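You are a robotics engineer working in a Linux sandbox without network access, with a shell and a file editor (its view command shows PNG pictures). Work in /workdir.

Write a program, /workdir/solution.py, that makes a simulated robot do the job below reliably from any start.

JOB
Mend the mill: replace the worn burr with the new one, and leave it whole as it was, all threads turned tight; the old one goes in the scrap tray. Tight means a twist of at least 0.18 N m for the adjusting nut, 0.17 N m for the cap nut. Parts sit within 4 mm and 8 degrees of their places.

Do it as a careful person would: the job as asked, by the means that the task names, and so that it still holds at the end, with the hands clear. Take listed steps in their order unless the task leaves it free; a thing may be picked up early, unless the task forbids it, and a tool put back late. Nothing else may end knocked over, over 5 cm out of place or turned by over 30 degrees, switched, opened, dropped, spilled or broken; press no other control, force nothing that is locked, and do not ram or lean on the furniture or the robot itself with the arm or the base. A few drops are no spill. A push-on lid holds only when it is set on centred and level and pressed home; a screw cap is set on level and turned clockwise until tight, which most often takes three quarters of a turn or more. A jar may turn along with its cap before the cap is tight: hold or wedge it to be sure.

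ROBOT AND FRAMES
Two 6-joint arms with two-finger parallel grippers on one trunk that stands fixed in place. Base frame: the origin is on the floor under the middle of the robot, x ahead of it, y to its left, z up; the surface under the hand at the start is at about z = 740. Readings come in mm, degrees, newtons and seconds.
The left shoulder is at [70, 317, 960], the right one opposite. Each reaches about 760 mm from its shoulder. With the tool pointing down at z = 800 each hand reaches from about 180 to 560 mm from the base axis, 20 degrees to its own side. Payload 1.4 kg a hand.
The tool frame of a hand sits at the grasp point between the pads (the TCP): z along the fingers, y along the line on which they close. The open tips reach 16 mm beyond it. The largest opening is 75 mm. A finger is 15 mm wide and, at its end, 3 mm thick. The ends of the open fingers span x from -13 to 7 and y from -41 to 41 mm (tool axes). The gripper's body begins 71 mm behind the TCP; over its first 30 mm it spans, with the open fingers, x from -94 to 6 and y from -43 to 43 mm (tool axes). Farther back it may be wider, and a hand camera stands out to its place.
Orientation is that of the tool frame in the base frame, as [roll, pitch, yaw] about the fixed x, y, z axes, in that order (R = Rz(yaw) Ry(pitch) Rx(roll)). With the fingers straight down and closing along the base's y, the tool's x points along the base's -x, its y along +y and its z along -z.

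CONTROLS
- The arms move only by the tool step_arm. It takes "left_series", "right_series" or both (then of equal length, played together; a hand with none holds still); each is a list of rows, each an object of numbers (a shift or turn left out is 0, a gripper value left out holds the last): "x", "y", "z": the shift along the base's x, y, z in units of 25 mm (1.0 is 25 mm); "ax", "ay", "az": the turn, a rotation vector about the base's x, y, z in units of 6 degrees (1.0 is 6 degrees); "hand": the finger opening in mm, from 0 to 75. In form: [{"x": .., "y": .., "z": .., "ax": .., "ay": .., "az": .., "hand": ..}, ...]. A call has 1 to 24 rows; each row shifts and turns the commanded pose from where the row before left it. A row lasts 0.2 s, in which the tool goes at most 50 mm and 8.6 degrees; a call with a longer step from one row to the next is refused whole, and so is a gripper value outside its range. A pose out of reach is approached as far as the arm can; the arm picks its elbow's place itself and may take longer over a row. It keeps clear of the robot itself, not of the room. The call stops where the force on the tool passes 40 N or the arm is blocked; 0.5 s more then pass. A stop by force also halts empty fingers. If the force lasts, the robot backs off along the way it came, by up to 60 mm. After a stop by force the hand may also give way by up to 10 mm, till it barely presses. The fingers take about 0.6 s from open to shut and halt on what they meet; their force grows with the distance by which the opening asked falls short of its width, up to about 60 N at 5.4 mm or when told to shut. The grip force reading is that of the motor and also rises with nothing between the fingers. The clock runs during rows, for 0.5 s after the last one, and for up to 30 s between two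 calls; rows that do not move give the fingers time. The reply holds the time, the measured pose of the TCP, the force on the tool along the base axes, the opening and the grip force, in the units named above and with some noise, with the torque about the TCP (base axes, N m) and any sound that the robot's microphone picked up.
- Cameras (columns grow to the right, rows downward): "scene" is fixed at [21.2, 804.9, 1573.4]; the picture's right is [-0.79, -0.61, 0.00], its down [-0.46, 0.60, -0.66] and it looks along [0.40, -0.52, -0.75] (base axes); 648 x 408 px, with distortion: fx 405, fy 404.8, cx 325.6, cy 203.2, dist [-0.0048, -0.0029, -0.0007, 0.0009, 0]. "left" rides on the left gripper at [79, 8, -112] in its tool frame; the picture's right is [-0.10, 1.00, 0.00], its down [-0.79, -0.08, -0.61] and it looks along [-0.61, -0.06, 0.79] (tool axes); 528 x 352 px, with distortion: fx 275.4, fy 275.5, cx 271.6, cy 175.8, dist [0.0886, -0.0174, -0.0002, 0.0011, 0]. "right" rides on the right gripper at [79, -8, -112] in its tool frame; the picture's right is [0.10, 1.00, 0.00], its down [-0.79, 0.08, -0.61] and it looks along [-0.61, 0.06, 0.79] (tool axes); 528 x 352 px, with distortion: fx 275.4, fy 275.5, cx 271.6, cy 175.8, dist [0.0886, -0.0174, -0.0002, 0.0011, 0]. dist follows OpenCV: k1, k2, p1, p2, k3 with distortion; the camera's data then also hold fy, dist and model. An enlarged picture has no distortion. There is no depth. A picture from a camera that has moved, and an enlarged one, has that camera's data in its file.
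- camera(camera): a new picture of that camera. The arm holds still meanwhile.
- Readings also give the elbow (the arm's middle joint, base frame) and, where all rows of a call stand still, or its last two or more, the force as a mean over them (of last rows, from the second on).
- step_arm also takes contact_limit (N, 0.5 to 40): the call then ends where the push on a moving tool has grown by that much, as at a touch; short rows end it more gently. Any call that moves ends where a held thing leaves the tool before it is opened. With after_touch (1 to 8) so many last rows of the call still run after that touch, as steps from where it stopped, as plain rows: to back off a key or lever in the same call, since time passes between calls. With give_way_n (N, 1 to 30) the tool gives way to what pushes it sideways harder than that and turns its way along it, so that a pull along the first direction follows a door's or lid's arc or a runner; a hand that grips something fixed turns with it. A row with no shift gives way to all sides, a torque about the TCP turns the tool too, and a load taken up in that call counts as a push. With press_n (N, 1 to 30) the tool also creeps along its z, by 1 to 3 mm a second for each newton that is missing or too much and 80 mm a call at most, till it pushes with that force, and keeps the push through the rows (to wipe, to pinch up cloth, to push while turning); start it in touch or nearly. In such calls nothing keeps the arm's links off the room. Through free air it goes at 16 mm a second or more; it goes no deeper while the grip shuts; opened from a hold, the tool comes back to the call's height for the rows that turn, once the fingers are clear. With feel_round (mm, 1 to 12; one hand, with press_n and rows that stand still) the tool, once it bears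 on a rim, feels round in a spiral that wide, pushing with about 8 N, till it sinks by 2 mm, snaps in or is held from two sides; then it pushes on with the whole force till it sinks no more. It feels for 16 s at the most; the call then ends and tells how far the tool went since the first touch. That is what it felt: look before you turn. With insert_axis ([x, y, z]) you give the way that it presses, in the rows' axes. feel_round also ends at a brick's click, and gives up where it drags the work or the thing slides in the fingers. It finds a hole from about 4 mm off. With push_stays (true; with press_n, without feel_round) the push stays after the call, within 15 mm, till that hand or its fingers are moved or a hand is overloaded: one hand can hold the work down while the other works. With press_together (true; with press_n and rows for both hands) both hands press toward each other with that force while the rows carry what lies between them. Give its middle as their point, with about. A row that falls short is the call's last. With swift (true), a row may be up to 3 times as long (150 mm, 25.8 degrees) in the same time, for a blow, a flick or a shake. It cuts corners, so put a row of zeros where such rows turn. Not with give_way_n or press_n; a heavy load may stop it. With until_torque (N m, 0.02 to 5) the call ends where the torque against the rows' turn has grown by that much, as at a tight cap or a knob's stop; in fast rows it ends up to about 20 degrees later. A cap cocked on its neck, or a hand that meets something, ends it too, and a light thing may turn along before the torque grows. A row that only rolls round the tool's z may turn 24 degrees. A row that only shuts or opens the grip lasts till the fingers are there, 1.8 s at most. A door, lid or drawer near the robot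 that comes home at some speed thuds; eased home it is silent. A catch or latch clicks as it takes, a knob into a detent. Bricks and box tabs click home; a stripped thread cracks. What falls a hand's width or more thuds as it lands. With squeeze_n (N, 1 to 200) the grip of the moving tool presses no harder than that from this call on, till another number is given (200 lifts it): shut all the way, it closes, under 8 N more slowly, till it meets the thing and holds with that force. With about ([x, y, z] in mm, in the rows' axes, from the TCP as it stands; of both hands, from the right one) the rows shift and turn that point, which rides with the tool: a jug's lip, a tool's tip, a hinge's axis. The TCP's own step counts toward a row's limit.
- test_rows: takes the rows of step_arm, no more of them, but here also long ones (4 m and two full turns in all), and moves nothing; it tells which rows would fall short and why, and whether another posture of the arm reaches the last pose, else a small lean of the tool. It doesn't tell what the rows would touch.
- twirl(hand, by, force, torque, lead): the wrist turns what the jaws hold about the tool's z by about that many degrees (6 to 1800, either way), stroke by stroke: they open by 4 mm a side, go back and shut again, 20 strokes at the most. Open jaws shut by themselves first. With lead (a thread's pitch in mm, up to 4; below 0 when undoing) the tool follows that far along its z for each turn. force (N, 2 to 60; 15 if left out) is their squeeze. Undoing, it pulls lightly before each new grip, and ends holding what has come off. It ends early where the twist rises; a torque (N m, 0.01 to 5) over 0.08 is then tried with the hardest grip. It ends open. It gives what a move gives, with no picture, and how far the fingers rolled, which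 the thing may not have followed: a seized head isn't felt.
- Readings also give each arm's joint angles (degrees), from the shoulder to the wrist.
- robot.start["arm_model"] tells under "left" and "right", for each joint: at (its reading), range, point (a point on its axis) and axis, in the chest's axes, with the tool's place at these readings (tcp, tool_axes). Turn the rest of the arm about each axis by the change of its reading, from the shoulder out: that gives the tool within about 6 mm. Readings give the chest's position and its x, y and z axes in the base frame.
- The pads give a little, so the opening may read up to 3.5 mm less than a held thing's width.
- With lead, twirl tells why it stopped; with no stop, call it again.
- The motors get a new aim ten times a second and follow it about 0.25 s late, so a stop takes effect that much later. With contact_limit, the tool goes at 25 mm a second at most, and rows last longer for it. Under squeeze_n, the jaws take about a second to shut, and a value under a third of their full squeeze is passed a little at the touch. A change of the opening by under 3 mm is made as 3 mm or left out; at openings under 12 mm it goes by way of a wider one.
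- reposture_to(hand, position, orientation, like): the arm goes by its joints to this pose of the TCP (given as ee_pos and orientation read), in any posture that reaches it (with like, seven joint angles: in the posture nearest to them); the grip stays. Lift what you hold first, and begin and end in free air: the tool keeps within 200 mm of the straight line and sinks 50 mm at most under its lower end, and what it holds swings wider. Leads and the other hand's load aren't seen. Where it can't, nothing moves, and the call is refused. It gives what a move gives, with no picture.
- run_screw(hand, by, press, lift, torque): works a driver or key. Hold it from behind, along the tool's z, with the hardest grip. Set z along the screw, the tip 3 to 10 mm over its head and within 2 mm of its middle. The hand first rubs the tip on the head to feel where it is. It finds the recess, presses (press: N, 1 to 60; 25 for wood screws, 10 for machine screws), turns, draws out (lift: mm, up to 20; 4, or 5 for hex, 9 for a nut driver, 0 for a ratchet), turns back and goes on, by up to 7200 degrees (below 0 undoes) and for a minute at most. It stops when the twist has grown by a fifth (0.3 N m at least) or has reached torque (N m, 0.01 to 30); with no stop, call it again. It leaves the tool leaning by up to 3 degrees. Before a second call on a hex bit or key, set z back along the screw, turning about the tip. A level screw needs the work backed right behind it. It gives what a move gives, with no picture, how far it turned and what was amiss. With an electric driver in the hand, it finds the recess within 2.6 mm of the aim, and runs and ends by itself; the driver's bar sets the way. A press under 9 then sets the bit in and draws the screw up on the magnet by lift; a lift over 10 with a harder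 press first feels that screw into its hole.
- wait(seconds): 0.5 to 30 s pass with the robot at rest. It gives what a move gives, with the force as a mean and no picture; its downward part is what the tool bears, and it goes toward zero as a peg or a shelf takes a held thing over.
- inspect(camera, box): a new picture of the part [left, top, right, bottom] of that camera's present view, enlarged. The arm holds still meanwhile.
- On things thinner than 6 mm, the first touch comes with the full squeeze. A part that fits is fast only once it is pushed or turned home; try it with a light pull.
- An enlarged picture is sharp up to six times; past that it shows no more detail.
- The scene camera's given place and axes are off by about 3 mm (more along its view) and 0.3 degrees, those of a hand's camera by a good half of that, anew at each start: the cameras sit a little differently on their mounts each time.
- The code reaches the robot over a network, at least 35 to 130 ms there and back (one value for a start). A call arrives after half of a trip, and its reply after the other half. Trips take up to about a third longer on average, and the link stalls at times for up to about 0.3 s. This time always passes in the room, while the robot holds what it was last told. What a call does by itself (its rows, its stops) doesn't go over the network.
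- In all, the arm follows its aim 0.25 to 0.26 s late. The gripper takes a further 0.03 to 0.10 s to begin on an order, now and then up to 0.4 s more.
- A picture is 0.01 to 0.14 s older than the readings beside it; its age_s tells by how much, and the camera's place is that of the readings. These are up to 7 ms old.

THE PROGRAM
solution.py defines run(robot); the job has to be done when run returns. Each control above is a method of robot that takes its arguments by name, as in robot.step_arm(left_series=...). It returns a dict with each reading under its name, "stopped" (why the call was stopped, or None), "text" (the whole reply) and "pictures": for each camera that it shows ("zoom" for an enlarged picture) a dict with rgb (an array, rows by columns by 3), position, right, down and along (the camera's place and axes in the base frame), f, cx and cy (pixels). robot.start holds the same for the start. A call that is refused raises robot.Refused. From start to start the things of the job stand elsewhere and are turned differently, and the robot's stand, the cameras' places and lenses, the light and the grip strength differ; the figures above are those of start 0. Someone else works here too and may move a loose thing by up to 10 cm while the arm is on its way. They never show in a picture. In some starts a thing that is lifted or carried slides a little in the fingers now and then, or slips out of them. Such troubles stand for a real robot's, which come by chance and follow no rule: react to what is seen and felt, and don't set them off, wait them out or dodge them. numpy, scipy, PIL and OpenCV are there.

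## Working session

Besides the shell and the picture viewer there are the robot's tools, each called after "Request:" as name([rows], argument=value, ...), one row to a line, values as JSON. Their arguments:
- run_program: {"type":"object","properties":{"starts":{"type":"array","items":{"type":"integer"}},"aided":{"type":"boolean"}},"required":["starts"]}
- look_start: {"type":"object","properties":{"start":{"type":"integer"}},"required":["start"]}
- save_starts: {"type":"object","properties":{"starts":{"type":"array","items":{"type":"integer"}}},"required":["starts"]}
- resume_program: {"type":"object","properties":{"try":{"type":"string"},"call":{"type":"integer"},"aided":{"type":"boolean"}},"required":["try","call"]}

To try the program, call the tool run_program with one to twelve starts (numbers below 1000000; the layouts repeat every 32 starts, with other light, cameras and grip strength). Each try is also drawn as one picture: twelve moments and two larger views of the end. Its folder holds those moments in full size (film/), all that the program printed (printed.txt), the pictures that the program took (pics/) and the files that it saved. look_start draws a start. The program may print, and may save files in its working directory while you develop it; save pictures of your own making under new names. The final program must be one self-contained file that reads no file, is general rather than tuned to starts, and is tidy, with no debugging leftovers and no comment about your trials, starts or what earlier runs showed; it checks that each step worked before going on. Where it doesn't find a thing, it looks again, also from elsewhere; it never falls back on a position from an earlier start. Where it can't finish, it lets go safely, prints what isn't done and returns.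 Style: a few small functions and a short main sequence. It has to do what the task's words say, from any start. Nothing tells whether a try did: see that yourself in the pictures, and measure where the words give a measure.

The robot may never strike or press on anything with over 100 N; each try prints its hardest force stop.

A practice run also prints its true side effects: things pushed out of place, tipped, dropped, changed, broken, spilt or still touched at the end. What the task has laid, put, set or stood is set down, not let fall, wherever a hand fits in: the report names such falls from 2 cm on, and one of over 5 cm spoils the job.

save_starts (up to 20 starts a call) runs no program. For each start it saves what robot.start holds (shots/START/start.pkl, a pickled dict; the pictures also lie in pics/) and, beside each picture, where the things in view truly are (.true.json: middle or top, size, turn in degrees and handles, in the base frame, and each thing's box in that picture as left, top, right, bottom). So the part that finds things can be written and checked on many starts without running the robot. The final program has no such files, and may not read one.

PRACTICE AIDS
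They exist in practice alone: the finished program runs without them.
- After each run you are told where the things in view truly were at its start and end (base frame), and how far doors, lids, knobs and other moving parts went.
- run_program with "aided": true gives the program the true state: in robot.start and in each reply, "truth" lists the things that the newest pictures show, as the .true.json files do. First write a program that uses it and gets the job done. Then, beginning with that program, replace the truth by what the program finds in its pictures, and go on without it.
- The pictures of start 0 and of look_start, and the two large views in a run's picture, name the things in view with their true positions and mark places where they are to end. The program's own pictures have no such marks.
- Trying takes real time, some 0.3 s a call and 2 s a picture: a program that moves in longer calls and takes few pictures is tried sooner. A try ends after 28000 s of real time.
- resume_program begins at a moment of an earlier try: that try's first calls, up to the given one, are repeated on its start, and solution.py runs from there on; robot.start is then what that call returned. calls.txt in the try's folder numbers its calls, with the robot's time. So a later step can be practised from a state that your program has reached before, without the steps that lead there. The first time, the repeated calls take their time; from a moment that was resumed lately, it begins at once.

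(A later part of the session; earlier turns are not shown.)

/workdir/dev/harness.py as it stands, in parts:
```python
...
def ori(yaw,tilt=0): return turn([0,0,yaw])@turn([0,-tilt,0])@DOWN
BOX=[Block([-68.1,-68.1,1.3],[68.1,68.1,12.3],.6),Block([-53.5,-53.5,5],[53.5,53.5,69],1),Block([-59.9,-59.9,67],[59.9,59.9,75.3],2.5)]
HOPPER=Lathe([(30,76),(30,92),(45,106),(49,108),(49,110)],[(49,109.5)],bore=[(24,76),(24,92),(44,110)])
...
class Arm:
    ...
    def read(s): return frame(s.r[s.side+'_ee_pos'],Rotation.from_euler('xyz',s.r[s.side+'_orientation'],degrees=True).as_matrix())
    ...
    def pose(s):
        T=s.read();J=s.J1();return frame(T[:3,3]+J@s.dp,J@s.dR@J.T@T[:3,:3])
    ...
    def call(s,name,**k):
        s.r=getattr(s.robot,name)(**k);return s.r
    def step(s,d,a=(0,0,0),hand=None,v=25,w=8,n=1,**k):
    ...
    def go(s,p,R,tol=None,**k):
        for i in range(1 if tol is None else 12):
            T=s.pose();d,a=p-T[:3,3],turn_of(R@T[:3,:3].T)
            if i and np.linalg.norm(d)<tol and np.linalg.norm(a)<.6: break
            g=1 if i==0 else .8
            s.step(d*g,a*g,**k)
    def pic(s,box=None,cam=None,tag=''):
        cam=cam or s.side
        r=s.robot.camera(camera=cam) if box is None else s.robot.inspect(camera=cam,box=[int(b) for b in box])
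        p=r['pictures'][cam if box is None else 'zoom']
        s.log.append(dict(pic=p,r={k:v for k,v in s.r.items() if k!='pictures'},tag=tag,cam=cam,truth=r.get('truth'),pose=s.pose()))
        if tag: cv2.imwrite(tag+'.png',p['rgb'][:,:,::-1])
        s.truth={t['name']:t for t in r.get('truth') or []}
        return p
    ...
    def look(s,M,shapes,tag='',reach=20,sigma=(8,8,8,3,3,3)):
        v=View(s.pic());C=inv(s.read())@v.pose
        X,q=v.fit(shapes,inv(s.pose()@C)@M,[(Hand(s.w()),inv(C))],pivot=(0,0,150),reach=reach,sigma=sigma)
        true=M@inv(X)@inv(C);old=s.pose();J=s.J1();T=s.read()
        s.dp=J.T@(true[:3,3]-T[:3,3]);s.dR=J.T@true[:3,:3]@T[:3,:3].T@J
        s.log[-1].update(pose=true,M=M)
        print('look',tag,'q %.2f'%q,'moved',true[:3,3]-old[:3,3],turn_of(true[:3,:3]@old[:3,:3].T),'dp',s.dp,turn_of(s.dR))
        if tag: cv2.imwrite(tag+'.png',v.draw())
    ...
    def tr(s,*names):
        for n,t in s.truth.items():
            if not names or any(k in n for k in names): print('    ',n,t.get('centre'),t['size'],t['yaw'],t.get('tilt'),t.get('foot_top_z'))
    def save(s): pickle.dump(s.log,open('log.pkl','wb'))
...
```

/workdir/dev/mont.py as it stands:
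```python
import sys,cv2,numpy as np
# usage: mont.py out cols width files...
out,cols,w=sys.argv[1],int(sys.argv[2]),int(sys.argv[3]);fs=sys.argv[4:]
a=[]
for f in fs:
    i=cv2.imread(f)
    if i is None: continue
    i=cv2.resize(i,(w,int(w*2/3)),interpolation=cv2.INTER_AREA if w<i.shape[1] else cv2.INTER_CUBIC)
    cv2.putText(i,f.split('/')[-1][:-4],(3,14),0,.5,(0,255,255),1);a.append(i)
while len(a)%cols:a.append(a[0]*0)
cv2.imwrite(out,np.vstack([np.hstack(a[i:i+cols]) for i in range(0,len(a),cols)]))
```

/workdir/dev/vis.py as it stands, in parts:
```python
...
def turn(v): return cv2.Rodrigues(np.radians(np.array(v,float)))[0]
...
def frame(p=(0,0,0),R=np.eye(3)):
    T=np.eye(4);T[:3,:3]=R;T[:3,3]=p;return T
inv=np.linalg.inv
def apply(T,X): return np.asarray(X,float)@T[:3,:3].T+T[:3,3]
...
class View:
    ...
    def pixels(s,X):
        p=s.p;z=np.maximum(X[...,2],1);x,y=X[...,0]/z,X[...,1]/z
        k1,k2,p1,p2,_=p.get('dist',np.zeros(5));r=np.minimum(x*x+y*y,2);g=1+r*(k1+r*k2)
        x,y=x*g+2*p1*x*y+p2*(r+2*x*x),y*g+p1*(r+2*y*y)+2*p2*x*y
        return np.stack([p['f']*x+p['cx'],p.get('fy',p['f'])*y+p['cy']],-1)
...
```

View /tmp/m.png

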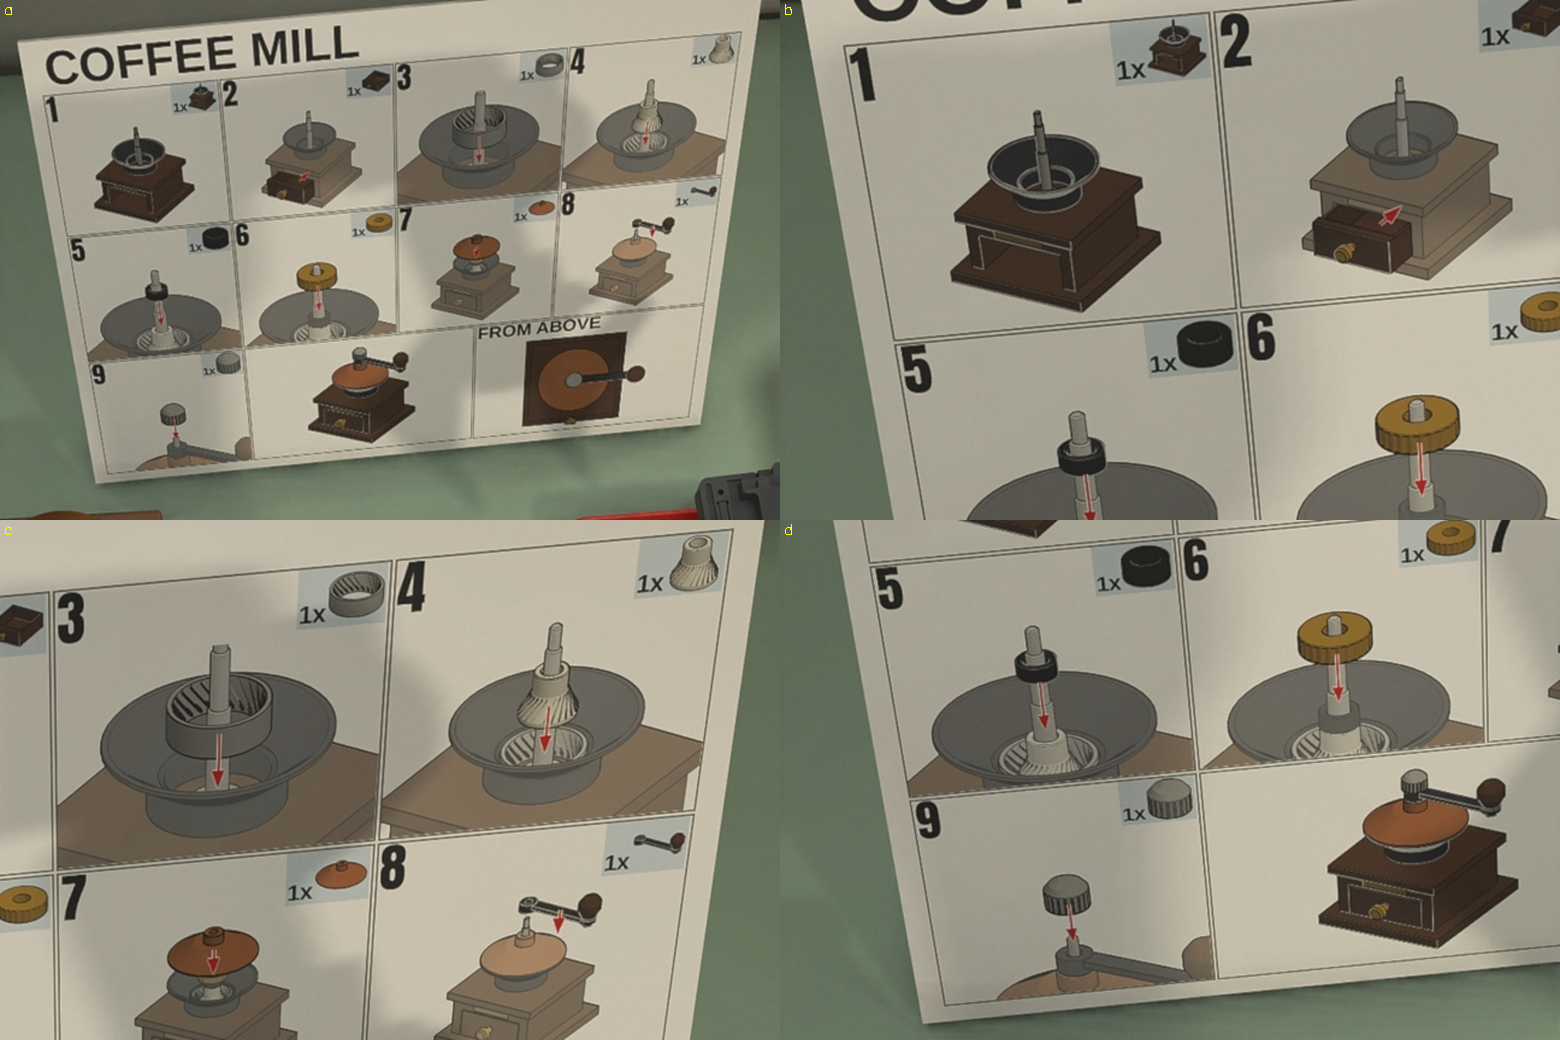

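```bash
cd /workdir/runs; ls 007_start14/*.png 008_start14/*.png 009_start14/*.png | tr '\n' ' '; python3 - <<'E'
import pickle,numpy as np
for n in ('007','008','009','010'):
    L=pickle.load(open(f'/workdir/runs/{n}_start14/log.pkl','rb'))
    print(n,len(L),[(i,l['tag'],l['pic']['rgb'].shape[:2],round(l['pic']['f'])) for i,l in enumerate(L) if l['tag']][:70])
E
```

```text
007_start14/a.png 007_start14/b.png 007_start14/c.png 007_start14/d.png 007_start14/e.png 007_start14/film.png 007_start14/s1.png 007_start14/s2.png 007_start14/s3.png 008_start14/b.png 008_start14/c.png 008_start14/film.png 008_start14/s3.png 008_start14/z0.png 008_start14/z1.png 008_start14/z10.png 008_start14/z11.png 008_start14/z12.png 008_start14/z13.png 008_start14/z14.png 008_start14/z15.png 008_start14/z16.png 008_start14/z17.png 008_start14/z18.png 008_start14/z19.png 008_start14/z2.png 008_start14/z20.png 008_start14/z21.png 008_start14/z3.png 008_start14/z4.png 008_start14/z5.png 008_start14/z6.png 008_start14/z7.png 008_start14/z8.png 008_start14/z9.png 008_start14/zz.png 009_start14/a.png 009_start14/az.png 009_start14/b.png 009_start14/bz.png 009_start14/cap.png 009_start14/cap0.png 009_start14/capz.png 009_start14/cover.png 009_start14/cover0.png 009_start14/coverz.png 009_start14/crank.png 009_start14/crank0.png 009_start14/crankz.png 009_start14/film.png 009_start14/g.png 009_start14/g2.png 009_start14/g3.png 009_start14/h.png 009_start14/h2.png 009_start14/i.png 009_start14/iz.png 009_start14/j.png 009_start14/jz.png 009_start14/k.png 009_start14/kz.png 009_start14/s3.png 007 17 [(3, 's1', (411, 648), 4883), (5, 's2', (411, 648), 4883), (16, 's3', (411, 648), 4883)]
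008 71 [(4, 'z0', (354, 528), 976), (7, 'z1', (354, 528), 976), (10, 'z2', (354, 528), 976), (13, 'z3', (354, 528), 976), (16, 'z4', (354, 528), 976), (19, 'z5', (354, 528), 976), (22, 'z6', (354, 528), 976), (25, 'z7', (354, 528), 976), (28, 'z8', (354, 528), 976), (31, 'z9', (354, 528), 976), (34, 'z10', (354, 528), 976), (37, 'z11', (354, 528), 976), (40, 'z12', (354, 528), 976), (43, 'z13', (354, 528), 976), (46, 'z14', (354, 528), 976), (49, 'z15', (354, 528), 976), (52, 'z16', (354, 528), 976), (55, 'z17', (354, 528), 976), (58, 'z18', (354, 528), 976), (61, 'z19', (354, 528), 976), (64, 'z20', (354, 528), 976), (67, 'z21', (354, 528), 976), (69, 'zz', (354, 528), 976), (70, 's3', (411, 648), 4883)]
009 40 [(1, 'cap0', (352, 528), 275), (2, 'cap', (352, 528), 275), (3, 'capz', (354, 528), 979), (5, 'az', (354, 528), 701), (7, 'g', (354, 528), 701), (13, 'g2', (352, 528), 275), (14, 'g3', (354, 528), 701), (15, 'crank0', (352, 528), 275), (16, 'crank', (352, 528), 275), (17, 'crankz', (354, 528), 979), (19, 'bz', (354, 528), 979), (21, 'h', (352, 528), 275), (29, 'h2', (352, 528), 275), (30, 'cover0', (352, 528), 275), (31, 'cover', (352, 528), 275), (32, 'coverz', (354, 528), 979), (34, 'iz', (354, 528), 818), (36, 'jz', (354, 528), 816), (38, 'kz', (354, 528), 976), (39, 's3', (411, 648), 4239)]
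010 99 [(3, 'z0', (354, 528), 976), (5, 'z1', (354, 528), 976), (7, 'z2', (354, 528), 976), (9, 'z3', (354, 528), 976), (11, 'z4', (354, 528), 976), (13, 'z5', (354, 528), 976), (15, 'z6', (354, 528), 976), (17, 'z7', (354, 528), 976), (19, 'z8', (354, 528), 976), (21, 'z9', (354, 528), 976), (23, 'z10', (354, 528), 976), (25, 'z11', (354, 528), 976), (27, 'z12', (354, 528), 976), (29, 'z13', (354, 528), 976), (31, 'z14', (354, 528), 976), (33, 'z15', (354, 528), 976), (35, 'z16', (354, 528), 976), (37, 'z17', (354, 528), 976), (39, 'z18', (354, 528), 976), (41, 'z19', (354, 528), 976), (43, 'z20', (354, 528), 976), (45, 'z21', (354, 528), 976), (52, 'nutheld', (354, 528), 976), (53, 'adj0', (352, 528), 275), (54, 'adj', (352, 528), 275), (55, 'adjz', (354, 528), 977), (58, 'spacerb', (354, 528), 977), (60, 'spacerc', (354, 528), 976), (69, 'spacerheld', (354, 528), 976), (70, 'spacer0', (352, 528), 275), (71, 'spacer', (352, 528), 275), (72, 'spacerz', (354, 528), 977), (75, 'wornb', (354, 528), 977), (77, 'wornc', (354, 528), 976), (89, 'wornheld', (354, 528), 976), (90, 'worn0', (352, 528), 275), (91, 'worn', (352, 528), 275), (92, 'wornz', (354, 528), 977), (94, 'iz', (354, 528), 818), (96, 'jz', (354, 528), 736), (97, 'jzz', (354, 528), 1822), (98, 's3', (411, 648), 4239)]
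```

```bash
cd /workdir; python3 - <<'E'
import json,glob,numpy as np,pickle
for s in range(32):
    T={}
    for f in glob.glob(f'shots/{s}/pics/*.true.json'):
        for t in json.load(open(f))['things']: T[t['name']]=t
    st=pickle.load(open(f'shots/{s}/start.pkl','rb'))
    L=np.array(st['arm_model']['left']['point'][0])[:2]+st['chest position'][:2];R=np.array(st['arm_model']['right']['point'][0])[:2]+st['chest position'][:2]
    o=f'{s:2d} '
    for n in ('coffee mill','burr','scrap tray'):
        if n in T:
            c=np.array(T[n]['centre'][:2]);o+=f"{n[:5]} ({c[0]:4.0f},{c[1]:4.0f}) y{T[n]['yaw']:5.0f} L{np.linalg.norm(c-L):4.0f} R{np.linalg.norm(c-R):4.0f} | "
        else: o+=' '*39+'| '
    if 'leaflet' in T: o+=str(T['leaflet']['centre'][:2])+str(T['leaflet']['yaw'])
    if 'burr' in T: o+=' d%.0f'%np.linalg.norm(np.array(T['burr']['centre'][:2])-T['coffee mill']['centre'][:2])
    print(o,T['coffee mill']['foot_top_z'][0],st['chest position'][2])
E
```

```text
 0 coffe ( 532, 335) y -116 L 473 R 791 | burr ( 497,  75) y -159 L 492 R 576 | scrap ( 540, -60) y  -90 L 600 R 537 |  d262 740.0 960.1
 1 coffe ( 492, 304) y  -60 L 432 R 743 | burr ( 580, 158) y -161 L 539 R 693 | scrap ( 497, -36) y  100 L 551 R 511 |  d170 740.0 959.9
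 2 coffe ( 497, 345) y  -89 L 439 R 779 | burr ( 398, 133) y -102 L 377 R 549 |                                        |  d234 740.0 960.1
 3 coffe ( 463,  99) y  -86 L 450 R 567 | burr ( 651,  38) y   40 L 646 R 681 | scrap ( 590,-110) y  -90 L 670 R 563 | [837.0, 285.0]-88.0 d198 740.0 960.1
 4 coffe ( 496, 192) y  -80 L 449 R 657 | burr ( 515,  19) y  -91 L 535 R 556 | scrap ( 491, -97) y  -30 L 586 R 476 |  d174 740.0 959.9
 5 coffe ( 515, 297) y -160 L 455 R 751 | burr ( 571, 128) y -144 L 539 R 666 | scrap ( 452,  -3) y -132 L 495 R 492 |  d178 740.0 959.9
 6 coffe ( 413,  55) y -107 L 430 R 501 |                                        | scrap ( 528,-135) y  -81 L 639 R 496 |  740.0 959.9
 7 coffe ( 369,  86) y  -86 L 376 R 495 | burr ( 519, 156) y   35 L 481 R 647 | scrap ( 489,-146) y  -90 L 619 R 456 | [723.0, 64.0]-104.0 d166 740.0 960.0
 8 coffe ( 418,  47) y  -84 L 438 R 499 | burr ( 455, -77) y  -49 L 546 R 454 | scrap ( 490,-210) y  -90 L 667 R 439 | [716.0, 95.0]-100.0 d129 740.0 959.8
 9 coffe ( 340, -66) y -114 L 461 R 365 | burr ( 454,-131) y   11 L 584 R 429 | scrap ( 233,-389) y -135 L 710 R 194 | [667.0, -253.0]-127.0 d131 740.0 960.0
10 coffe ( 363, 167) y  -71 L 331 R 557 | burr ( 486, 218) y  178 L 434 R 671 | scrap ( 361,   1) y    2 L 424 R 426 | [684.0, 150.0]-92.0 d133 740.0 960.1
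11 coffe ( 410, 240) y  -81 L 355 R 644 | burr ( 259, -79) y  -16 L 428 R 297 | scrap ( 447, -19) y  -20 L 502 R 478 | [657.0, 169.0]-88.0 d353 740.0 960.1
12 coffe ( 487, 140) y -169 L 456 R 613 | burr ( 620,  86) y  -86 L 600 R 680 | scrap ( 590,-110) y  -90 L 670 R 563 | [838.0, 229.0]-77.0 d144 740.0 960.1
13 coffe ( 490, 133) y  -91 L 461 R 610 | burr ( 324, -46) y  -56 L 435 R 366 | scrap ( 490,-260) y  -90 L 706 R 432 | [695.0, -87.0]-89.0 d244 740.0 960.0
14 coffe ( 427, 182) y  -64 L 386 R 606 | burr ( 417,  31) y -149 L 447 R 487 | scrap ( 524,-142) y   93 L 641 R 490 | [731.0, -34.0]-83.0 d151 740.0 959.9
15 coffe ( 349, 124) y  -91 L 338 R 513 | burr ( 525, -97) y  147 L 611 R 507 | scrap ( 272,-134) y   83 L 483 R 269 | [703.0, 73.0]-88.0 d283 740.0 960.1
16 coffe ( 399, 109) y -148 L 389 R 531 | burr ( 221,  36) y  -25 L 309 R 372 | scrap ( 440,-110) y  -90 L 559 R 425 | [694.0, 295.0]-96.0 d192 740.0 960.0
17 coffe ( 532, 166) y -106 L 491 R 663 | burr ( 448, -80) y   49 L 543 R 446 | scrap ( 614, -93) y  169 L 679 R 591 |  d260 740.0 960.0
18 coffe ( 359, 217) y -105 L 310 R 597 | burr ( 524, 118) y   64 L 499 R 625 | scrap ( 494,   3) y   72 L 526 R 529 | [687.0, 137.0]-91.0 d192 740.0 959.9
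19 coffe ( 464, 142) y  -62 L 434 R 599 | burr ( 314, 214) y   62 L 268 R 574 | scrap ( 382, -78) y  178 L 496 R 391 | [693.0, 108.0]-88.0 d166 740.0 960.1
20 coffe ( 394, -79) y -136 L 505 R 401 | burr ( 467,-195) y -112 L 641 R 420 | scrap ( 262,-303) y  -63 L 636 R 202 | [644.0, -315.0]-126.0 d137 740.0 960.0
21 coffe ( 420, 212) y  -98 L 371 R 626 | burr ( 489,  54) y -160 L 495 R 556 | scrap ( 460,-170) y  -95 L 617 R 421 | [693.0, 112.0]-80.0 d172 740.0 960.0
22 coffe ( 451,  75) y  -52 L 451 R 542 | burr ( 594,  -1) y -152 L 613 R 612 | scrap ( 494,-174) y  165 L 643 R 452 |  d162 740.0 960.0
23 coffe ( 469, 211) y -173 L 418 R 654 | burr ( 561,  58) y   17 L 556 R 616 | scrap ( 540,-110) y  -90 L 631 R 516 | [788.0, 105.0]-79.0 d179 740.0 959.9
24 coffe ( 388,  48) y  -76 L 414 R 478 | burr ( 549,  52) y -146 L 548 R 603 | scrap ( 460,-141) y   94 L 596 R 431 |  d161 740.0 959.9
25 coffe ( 477, 211) y  -62 L 426 R 659 | burr ( 521, -64) y   53 L 588 R 518 | scrap ( 490,-210) y  -90 L 667 R 439 | [780.0, 110.0]-88.0 d278 740.0 960.0
26 coffe ( 442, 185) y -140 L 399 R 617 | burr ( 307, 191) y  143 L 270 R 550 | scrap ( 440, -60) y  -90 L 523 R 449 | [696.0, 326.0]-102.0 d135 740.0 960.1
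27 coffe ( 508, 143) y -139 L 475 R 630 | burr ( 654,  50) y  -84 L 644 R 689 | scrap ( 640,-160) y  -90 L 740 R 597 |  d173 740.0 960.1
28 coffe ( 405, 221) y -147 L 354 R 625 | burr ( 455,  91) y  -59 L 447 R 556 | scrap ( 330, -41) y -145 L 435 R 374 | [760.0, 204.0]-97.0 d139 740.0 960.0
29 coffe ( 511, 136) y  -40 L 480 R 627 | burr ( 327, 125) y  156 L 319 R 502 | scrap ( 490,-160) y  -90 L 630 R 452 | [785.0, 108.0]-88.0 d184 740.0 959.9
30 coffe ( 462,  80) y  -53 L 458 R 553 | burr ( 393, -59) y   60 L 490 R 411 | scrap ( 490,-160) y  -90 L 630 R 452 | [761.0, 136.0]-82.0 d155 740.0 960.0
31 coffe ( 445, 261) y -131 L 387 R 680 | burr ( 312, 143) y  -61 L 297 R 510 | scrap ( 440,-110) y  -90 L 559 R 425 | [687.0, 210.0]-83.0 d178 740.0 959.9
```

```bash
cd /workdir/runs; python3 ../dev/mont.py /tmp/m.png 3 528 008_start14/zz.png 009_start14/capz.png 009_start14/az.png 009_start14/g3.png 009_start14/crankz.png 009_start14/bz.png 009_start14/h2.png 009_start14/coverz.png 010_start14/spacerz.png 010_start14/wornz.png 010_start14/wornb.png 010_start14/adjz.png
```

```text
(no output)
```

View /tmp/m.png

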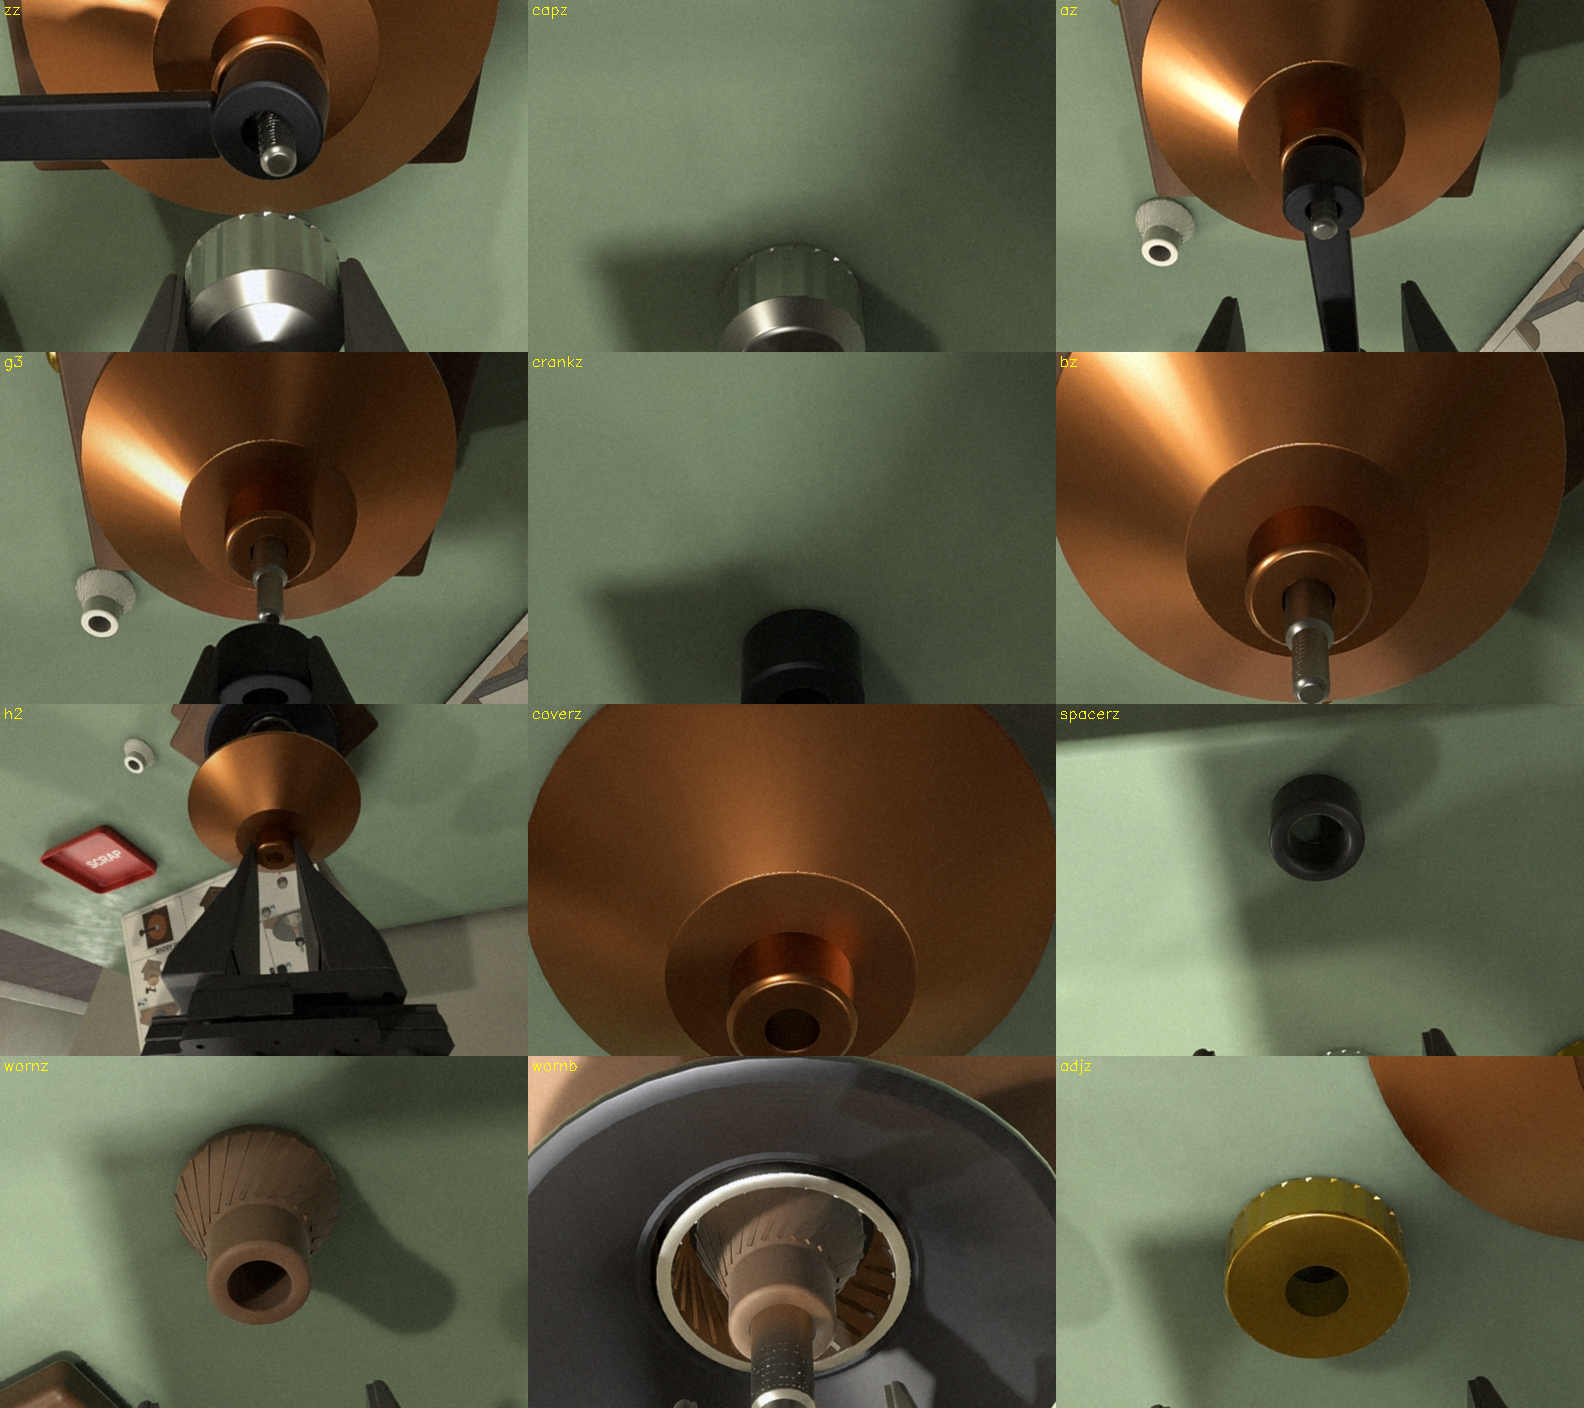

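```bash
cd /workdir; cat > solution.py <<'E'
import sys;sys.path.insert(0,'/workdir/dev')
from harness import *
def zoom(A,X,h,tag):
    v=View(A.log[0]['pic']);C=A.C
    c=apply(inv(A.pose()@C),X);u=v.pixels(c);k=h*275/c[2]
    A.pic([max(0,u[0]-1.5*k),max(0,u[1]-k),min(528,u[0]+1.5*k),min(352,u[1]+k)],tag=tag)
    A.log[-1]['C']=C
def run(robot):
    A=Arm(robot,'left');M=frame([427,182,740],turn([0,0,-64]));m=M[:3,3];y0=-18
    A.call('wait',seconds=.5)
    S=BOX+[HOPPER];A.dR=turn([-3.9,1,1.2]);A.dp=np.array([-2.5,1.5,-2.5])
    A.go(m+[0,0,200],ori(y0,15),hand=60);A.look(M,S)
    A.C=inv(A.read())@View(A.log[0]['pic']).pose
    for k,(yaw,tilt,off,z) in enumerate([(0,15,0,200),(0,0,10,190),(40,15,-10,180),(-40,25,-20,175),(0,15,20,230),(0,-10,40,220)]):
        R=ori(y0+yaw,tilt);A.go(m+turn([0,0,y0+yaw])@[off-15,0,z],R);A.look(M,S,'m%d'%k)
        zoom(A,m+[0,0,92],26,'ring%d'%k);zoom(A,m+[0,0,145],26,'shaft%d'%k);zoom(A,m+[0,0,110],60,'hopper%d'%k)
    A.go(m+[0,0,220],ori(y0,15));A.look(M,S)
    for name,X,h,hd in (('cap',(335,326,750),17,0),('nut',(341,391,745),20,10),('cover',(281,436,755),55,30),('crank',(454,415,760),50,20),('worn',(304,257,753),20,0),('new',(417,31,753),20,-40)):
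        X=np.array(X,float)
        A.go(np.array([*X[:2],960]),ori(hd,10))
        for k,(yaw,tilt,z) in enumerate([(0,15,55),(-25,0,45),(25,25,45),(0,-10,70)]):
            if name=='new': yaw=-abs(yaw)
            A.go(X+[0,0,z],ori(hd+yaw,tilt));zoom(A,X,h,'%s%d'%(name,k))
        if name=='crank':
            for k,yaw in enumerate((-80,80)):
                A.go(X+[0,0,70],ori(hd+yaw,15));zoom(A,X,h,'crank%d'%(k+4))
        A.go(np.array([*X[:2],960]),ori(hd,10))
    A.go(np.array([400,300,960]),ori(0,10))
    for w in (75,40,20):
        A.step([0,0,0],hand=w);A.pic([150,100,400,267],tag='f%d'%w)
    A.tr();A.save()
E
```

```text
(no output)
```

Request:
resume_program(try="010_start14", call=1010, aided=true)

```text
start 14: the program ran to its end; ended at 1159 s after 106 calls; force stops 0; side effects: none; picture: runs/011_start14/film.png
truly, at the start (base frame, mm): coffee mill middle [427.0, 182.0, 822.0], turned -64.0 degrees; grounds drawer middle [412.0, 175.0, 772.0], turned -64.0 degrees; burr middle [417.0, 31.0, 753.0], turned -149.0 degrees; copper hopper cover middle [427.0, 182.0, 865.0], turned -64.0 degrees; crank handle middle [446.0, 142.0, 901.0], turned -64.0 degrees; cap nut middle [427.0, 182.0, 903.0], turned -64.0 degrees; scrap top [524.0, -142.0, 744.0], turned 93.0 degrees; scrap tray middle [524.0, -142.0, 751.0], turned 93.0 degrees; leaflet middle [731.0, -34.0, 873.0], turned -83.0 degrees
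truly, at the end (base frame, mm): coffee mill middle [427.0, 182.0, 822.0], turned -64.0 degrees; grounds drawer middle [413.0, 175.0, 772.0], turned -64.0 degrees; grinding ring middle [428.0, 182.0, 824.0], turned -64.0 degrees; burr middle [417.0, 31.0, 753.0], turned -149.0 degrees; spacer sleeve middle [258.0, 326.0, 744.0], turned -45.0 degrees; copper hopper cover middle [281.0, 436.0, 755.0], turned -16.0 degrees; cap nut middle [335.0, 326.0, 750.0], turned -56.0 degrees; worn burr middle [304.0, 257.0, 753.0], turned -46.0 degrees; scrap top [524.0, -142.0, 744.0], turned 93.0 degrees; scrap tray middle [524.0, -142.0, 751.0], turned 93.0 degrees; leaflet middle [731.0, -34.0, 873.0], turned -83.0 degrees
look  q 0.90 moved [ 1.6 -0.7  0.4] [0.3 0.6 0.2] dp [-0.8  1.4 -2.1] [-3.8  1.7  1.4]
look m0 q 0.86 moved [-1.   0.7 -0.4] [-0.4 -0.4 -0.3] dp [-2.   1.7 -2.5] [-4.1  1.2  1.1]
look m1 q 0.88 moved [ 0.9 -0.2  0.9] [ 0.1 -0.2  1.1] dp [-1.1  1.8 -1.5] [-3.9  1.   2.2]
look m2 q 0.87 moved [ 0.5  1.5 -0.8] [-0.2 -0.  -0.5] dp [-1.2  3.4 -2.3] [-4.1  0.8  1.7]
look m3 q 0.84 moved [-2.2 -4.5  2.8] [ 1.1  0.8 -1.6] dp [-2.6 -1.4  0.5] [-3.1  1.9  0.1]
look m4 q 0.85 moved [ 1.8  2.1 -2.8] [-0.9 -0.5  1. ] dp [-1.6  1.1 -2.3] [-3.9  1.1  1.1]
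look m5 q 0.85 moved [1.3 0.5 1.1] [-0.  -0.1  1.2] dp [-0.5  2.  -1.3] [-3.9  1.   2.2]
look  q 0.89 moved [-1.3  0.1 -1.3] [-0.   0.3 -1. ] dp [-1.7  1.7 -2.6] [-4.   1.3  1.3]
     coffee mill [427.0, 182.0, 822.0] [136.0, 136.0, 165.0] -64.0 0 [740.0, 905.0]
     grounds drawer [413.0, 175.0, 772.0] [82.0, 112.0, 36.0] -64.0 0 [754.0, 790.0]
     grinding ring [428.0, 182.0, 824.0] [44.0, 44.0, 16.0] -64.0 0 [816.0, 832.0]
     burr [417.0, 31.0, 753.0] [30.0, 30.0, 26.0] -149.0 0 [740.0, 766.0]
     copper hopper cover [281.0, 436.0, 755.0] [98.0, 98.0, 31.0] -16.0 0 [740.0, 771.0]
     crank handle [454.0, 415.0, 760.0] [109.0, 26.0, 41.0] 20.0 0 [740.0, 781.0]
     adjusting nut [341.0, 391.0, 745.0] [32.0, 32.0, 10.0] -60.0 0 [740.0, 750.0]
     scrap None [124.0, 94.0] 93.0 None None
     scrap tray [524.0, -142.0, 751.0] [130.0, 100.0, 22.0] 93.0 0 [740.0, 762.0]
     leaflet [731.0, -34.0, 873.0] [420.0, 193.0, 265.0] -83.0 0 [740.0, 1005.0]
```

```bash
cd /workdir/runs/011_start14; python3 ../../dev/mont.py /tmp/m.png 4 420 ring0.png shaft0.png shaft2.png hopper5.png cap0.png cap1.png cap2.png cap3.png crank0.png crank2.png crank4.png crank5.png new0.png new2.png cover0.png nut1.png f75.png f40.png f20.png hopper0.png
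```

```text
(no output)
```

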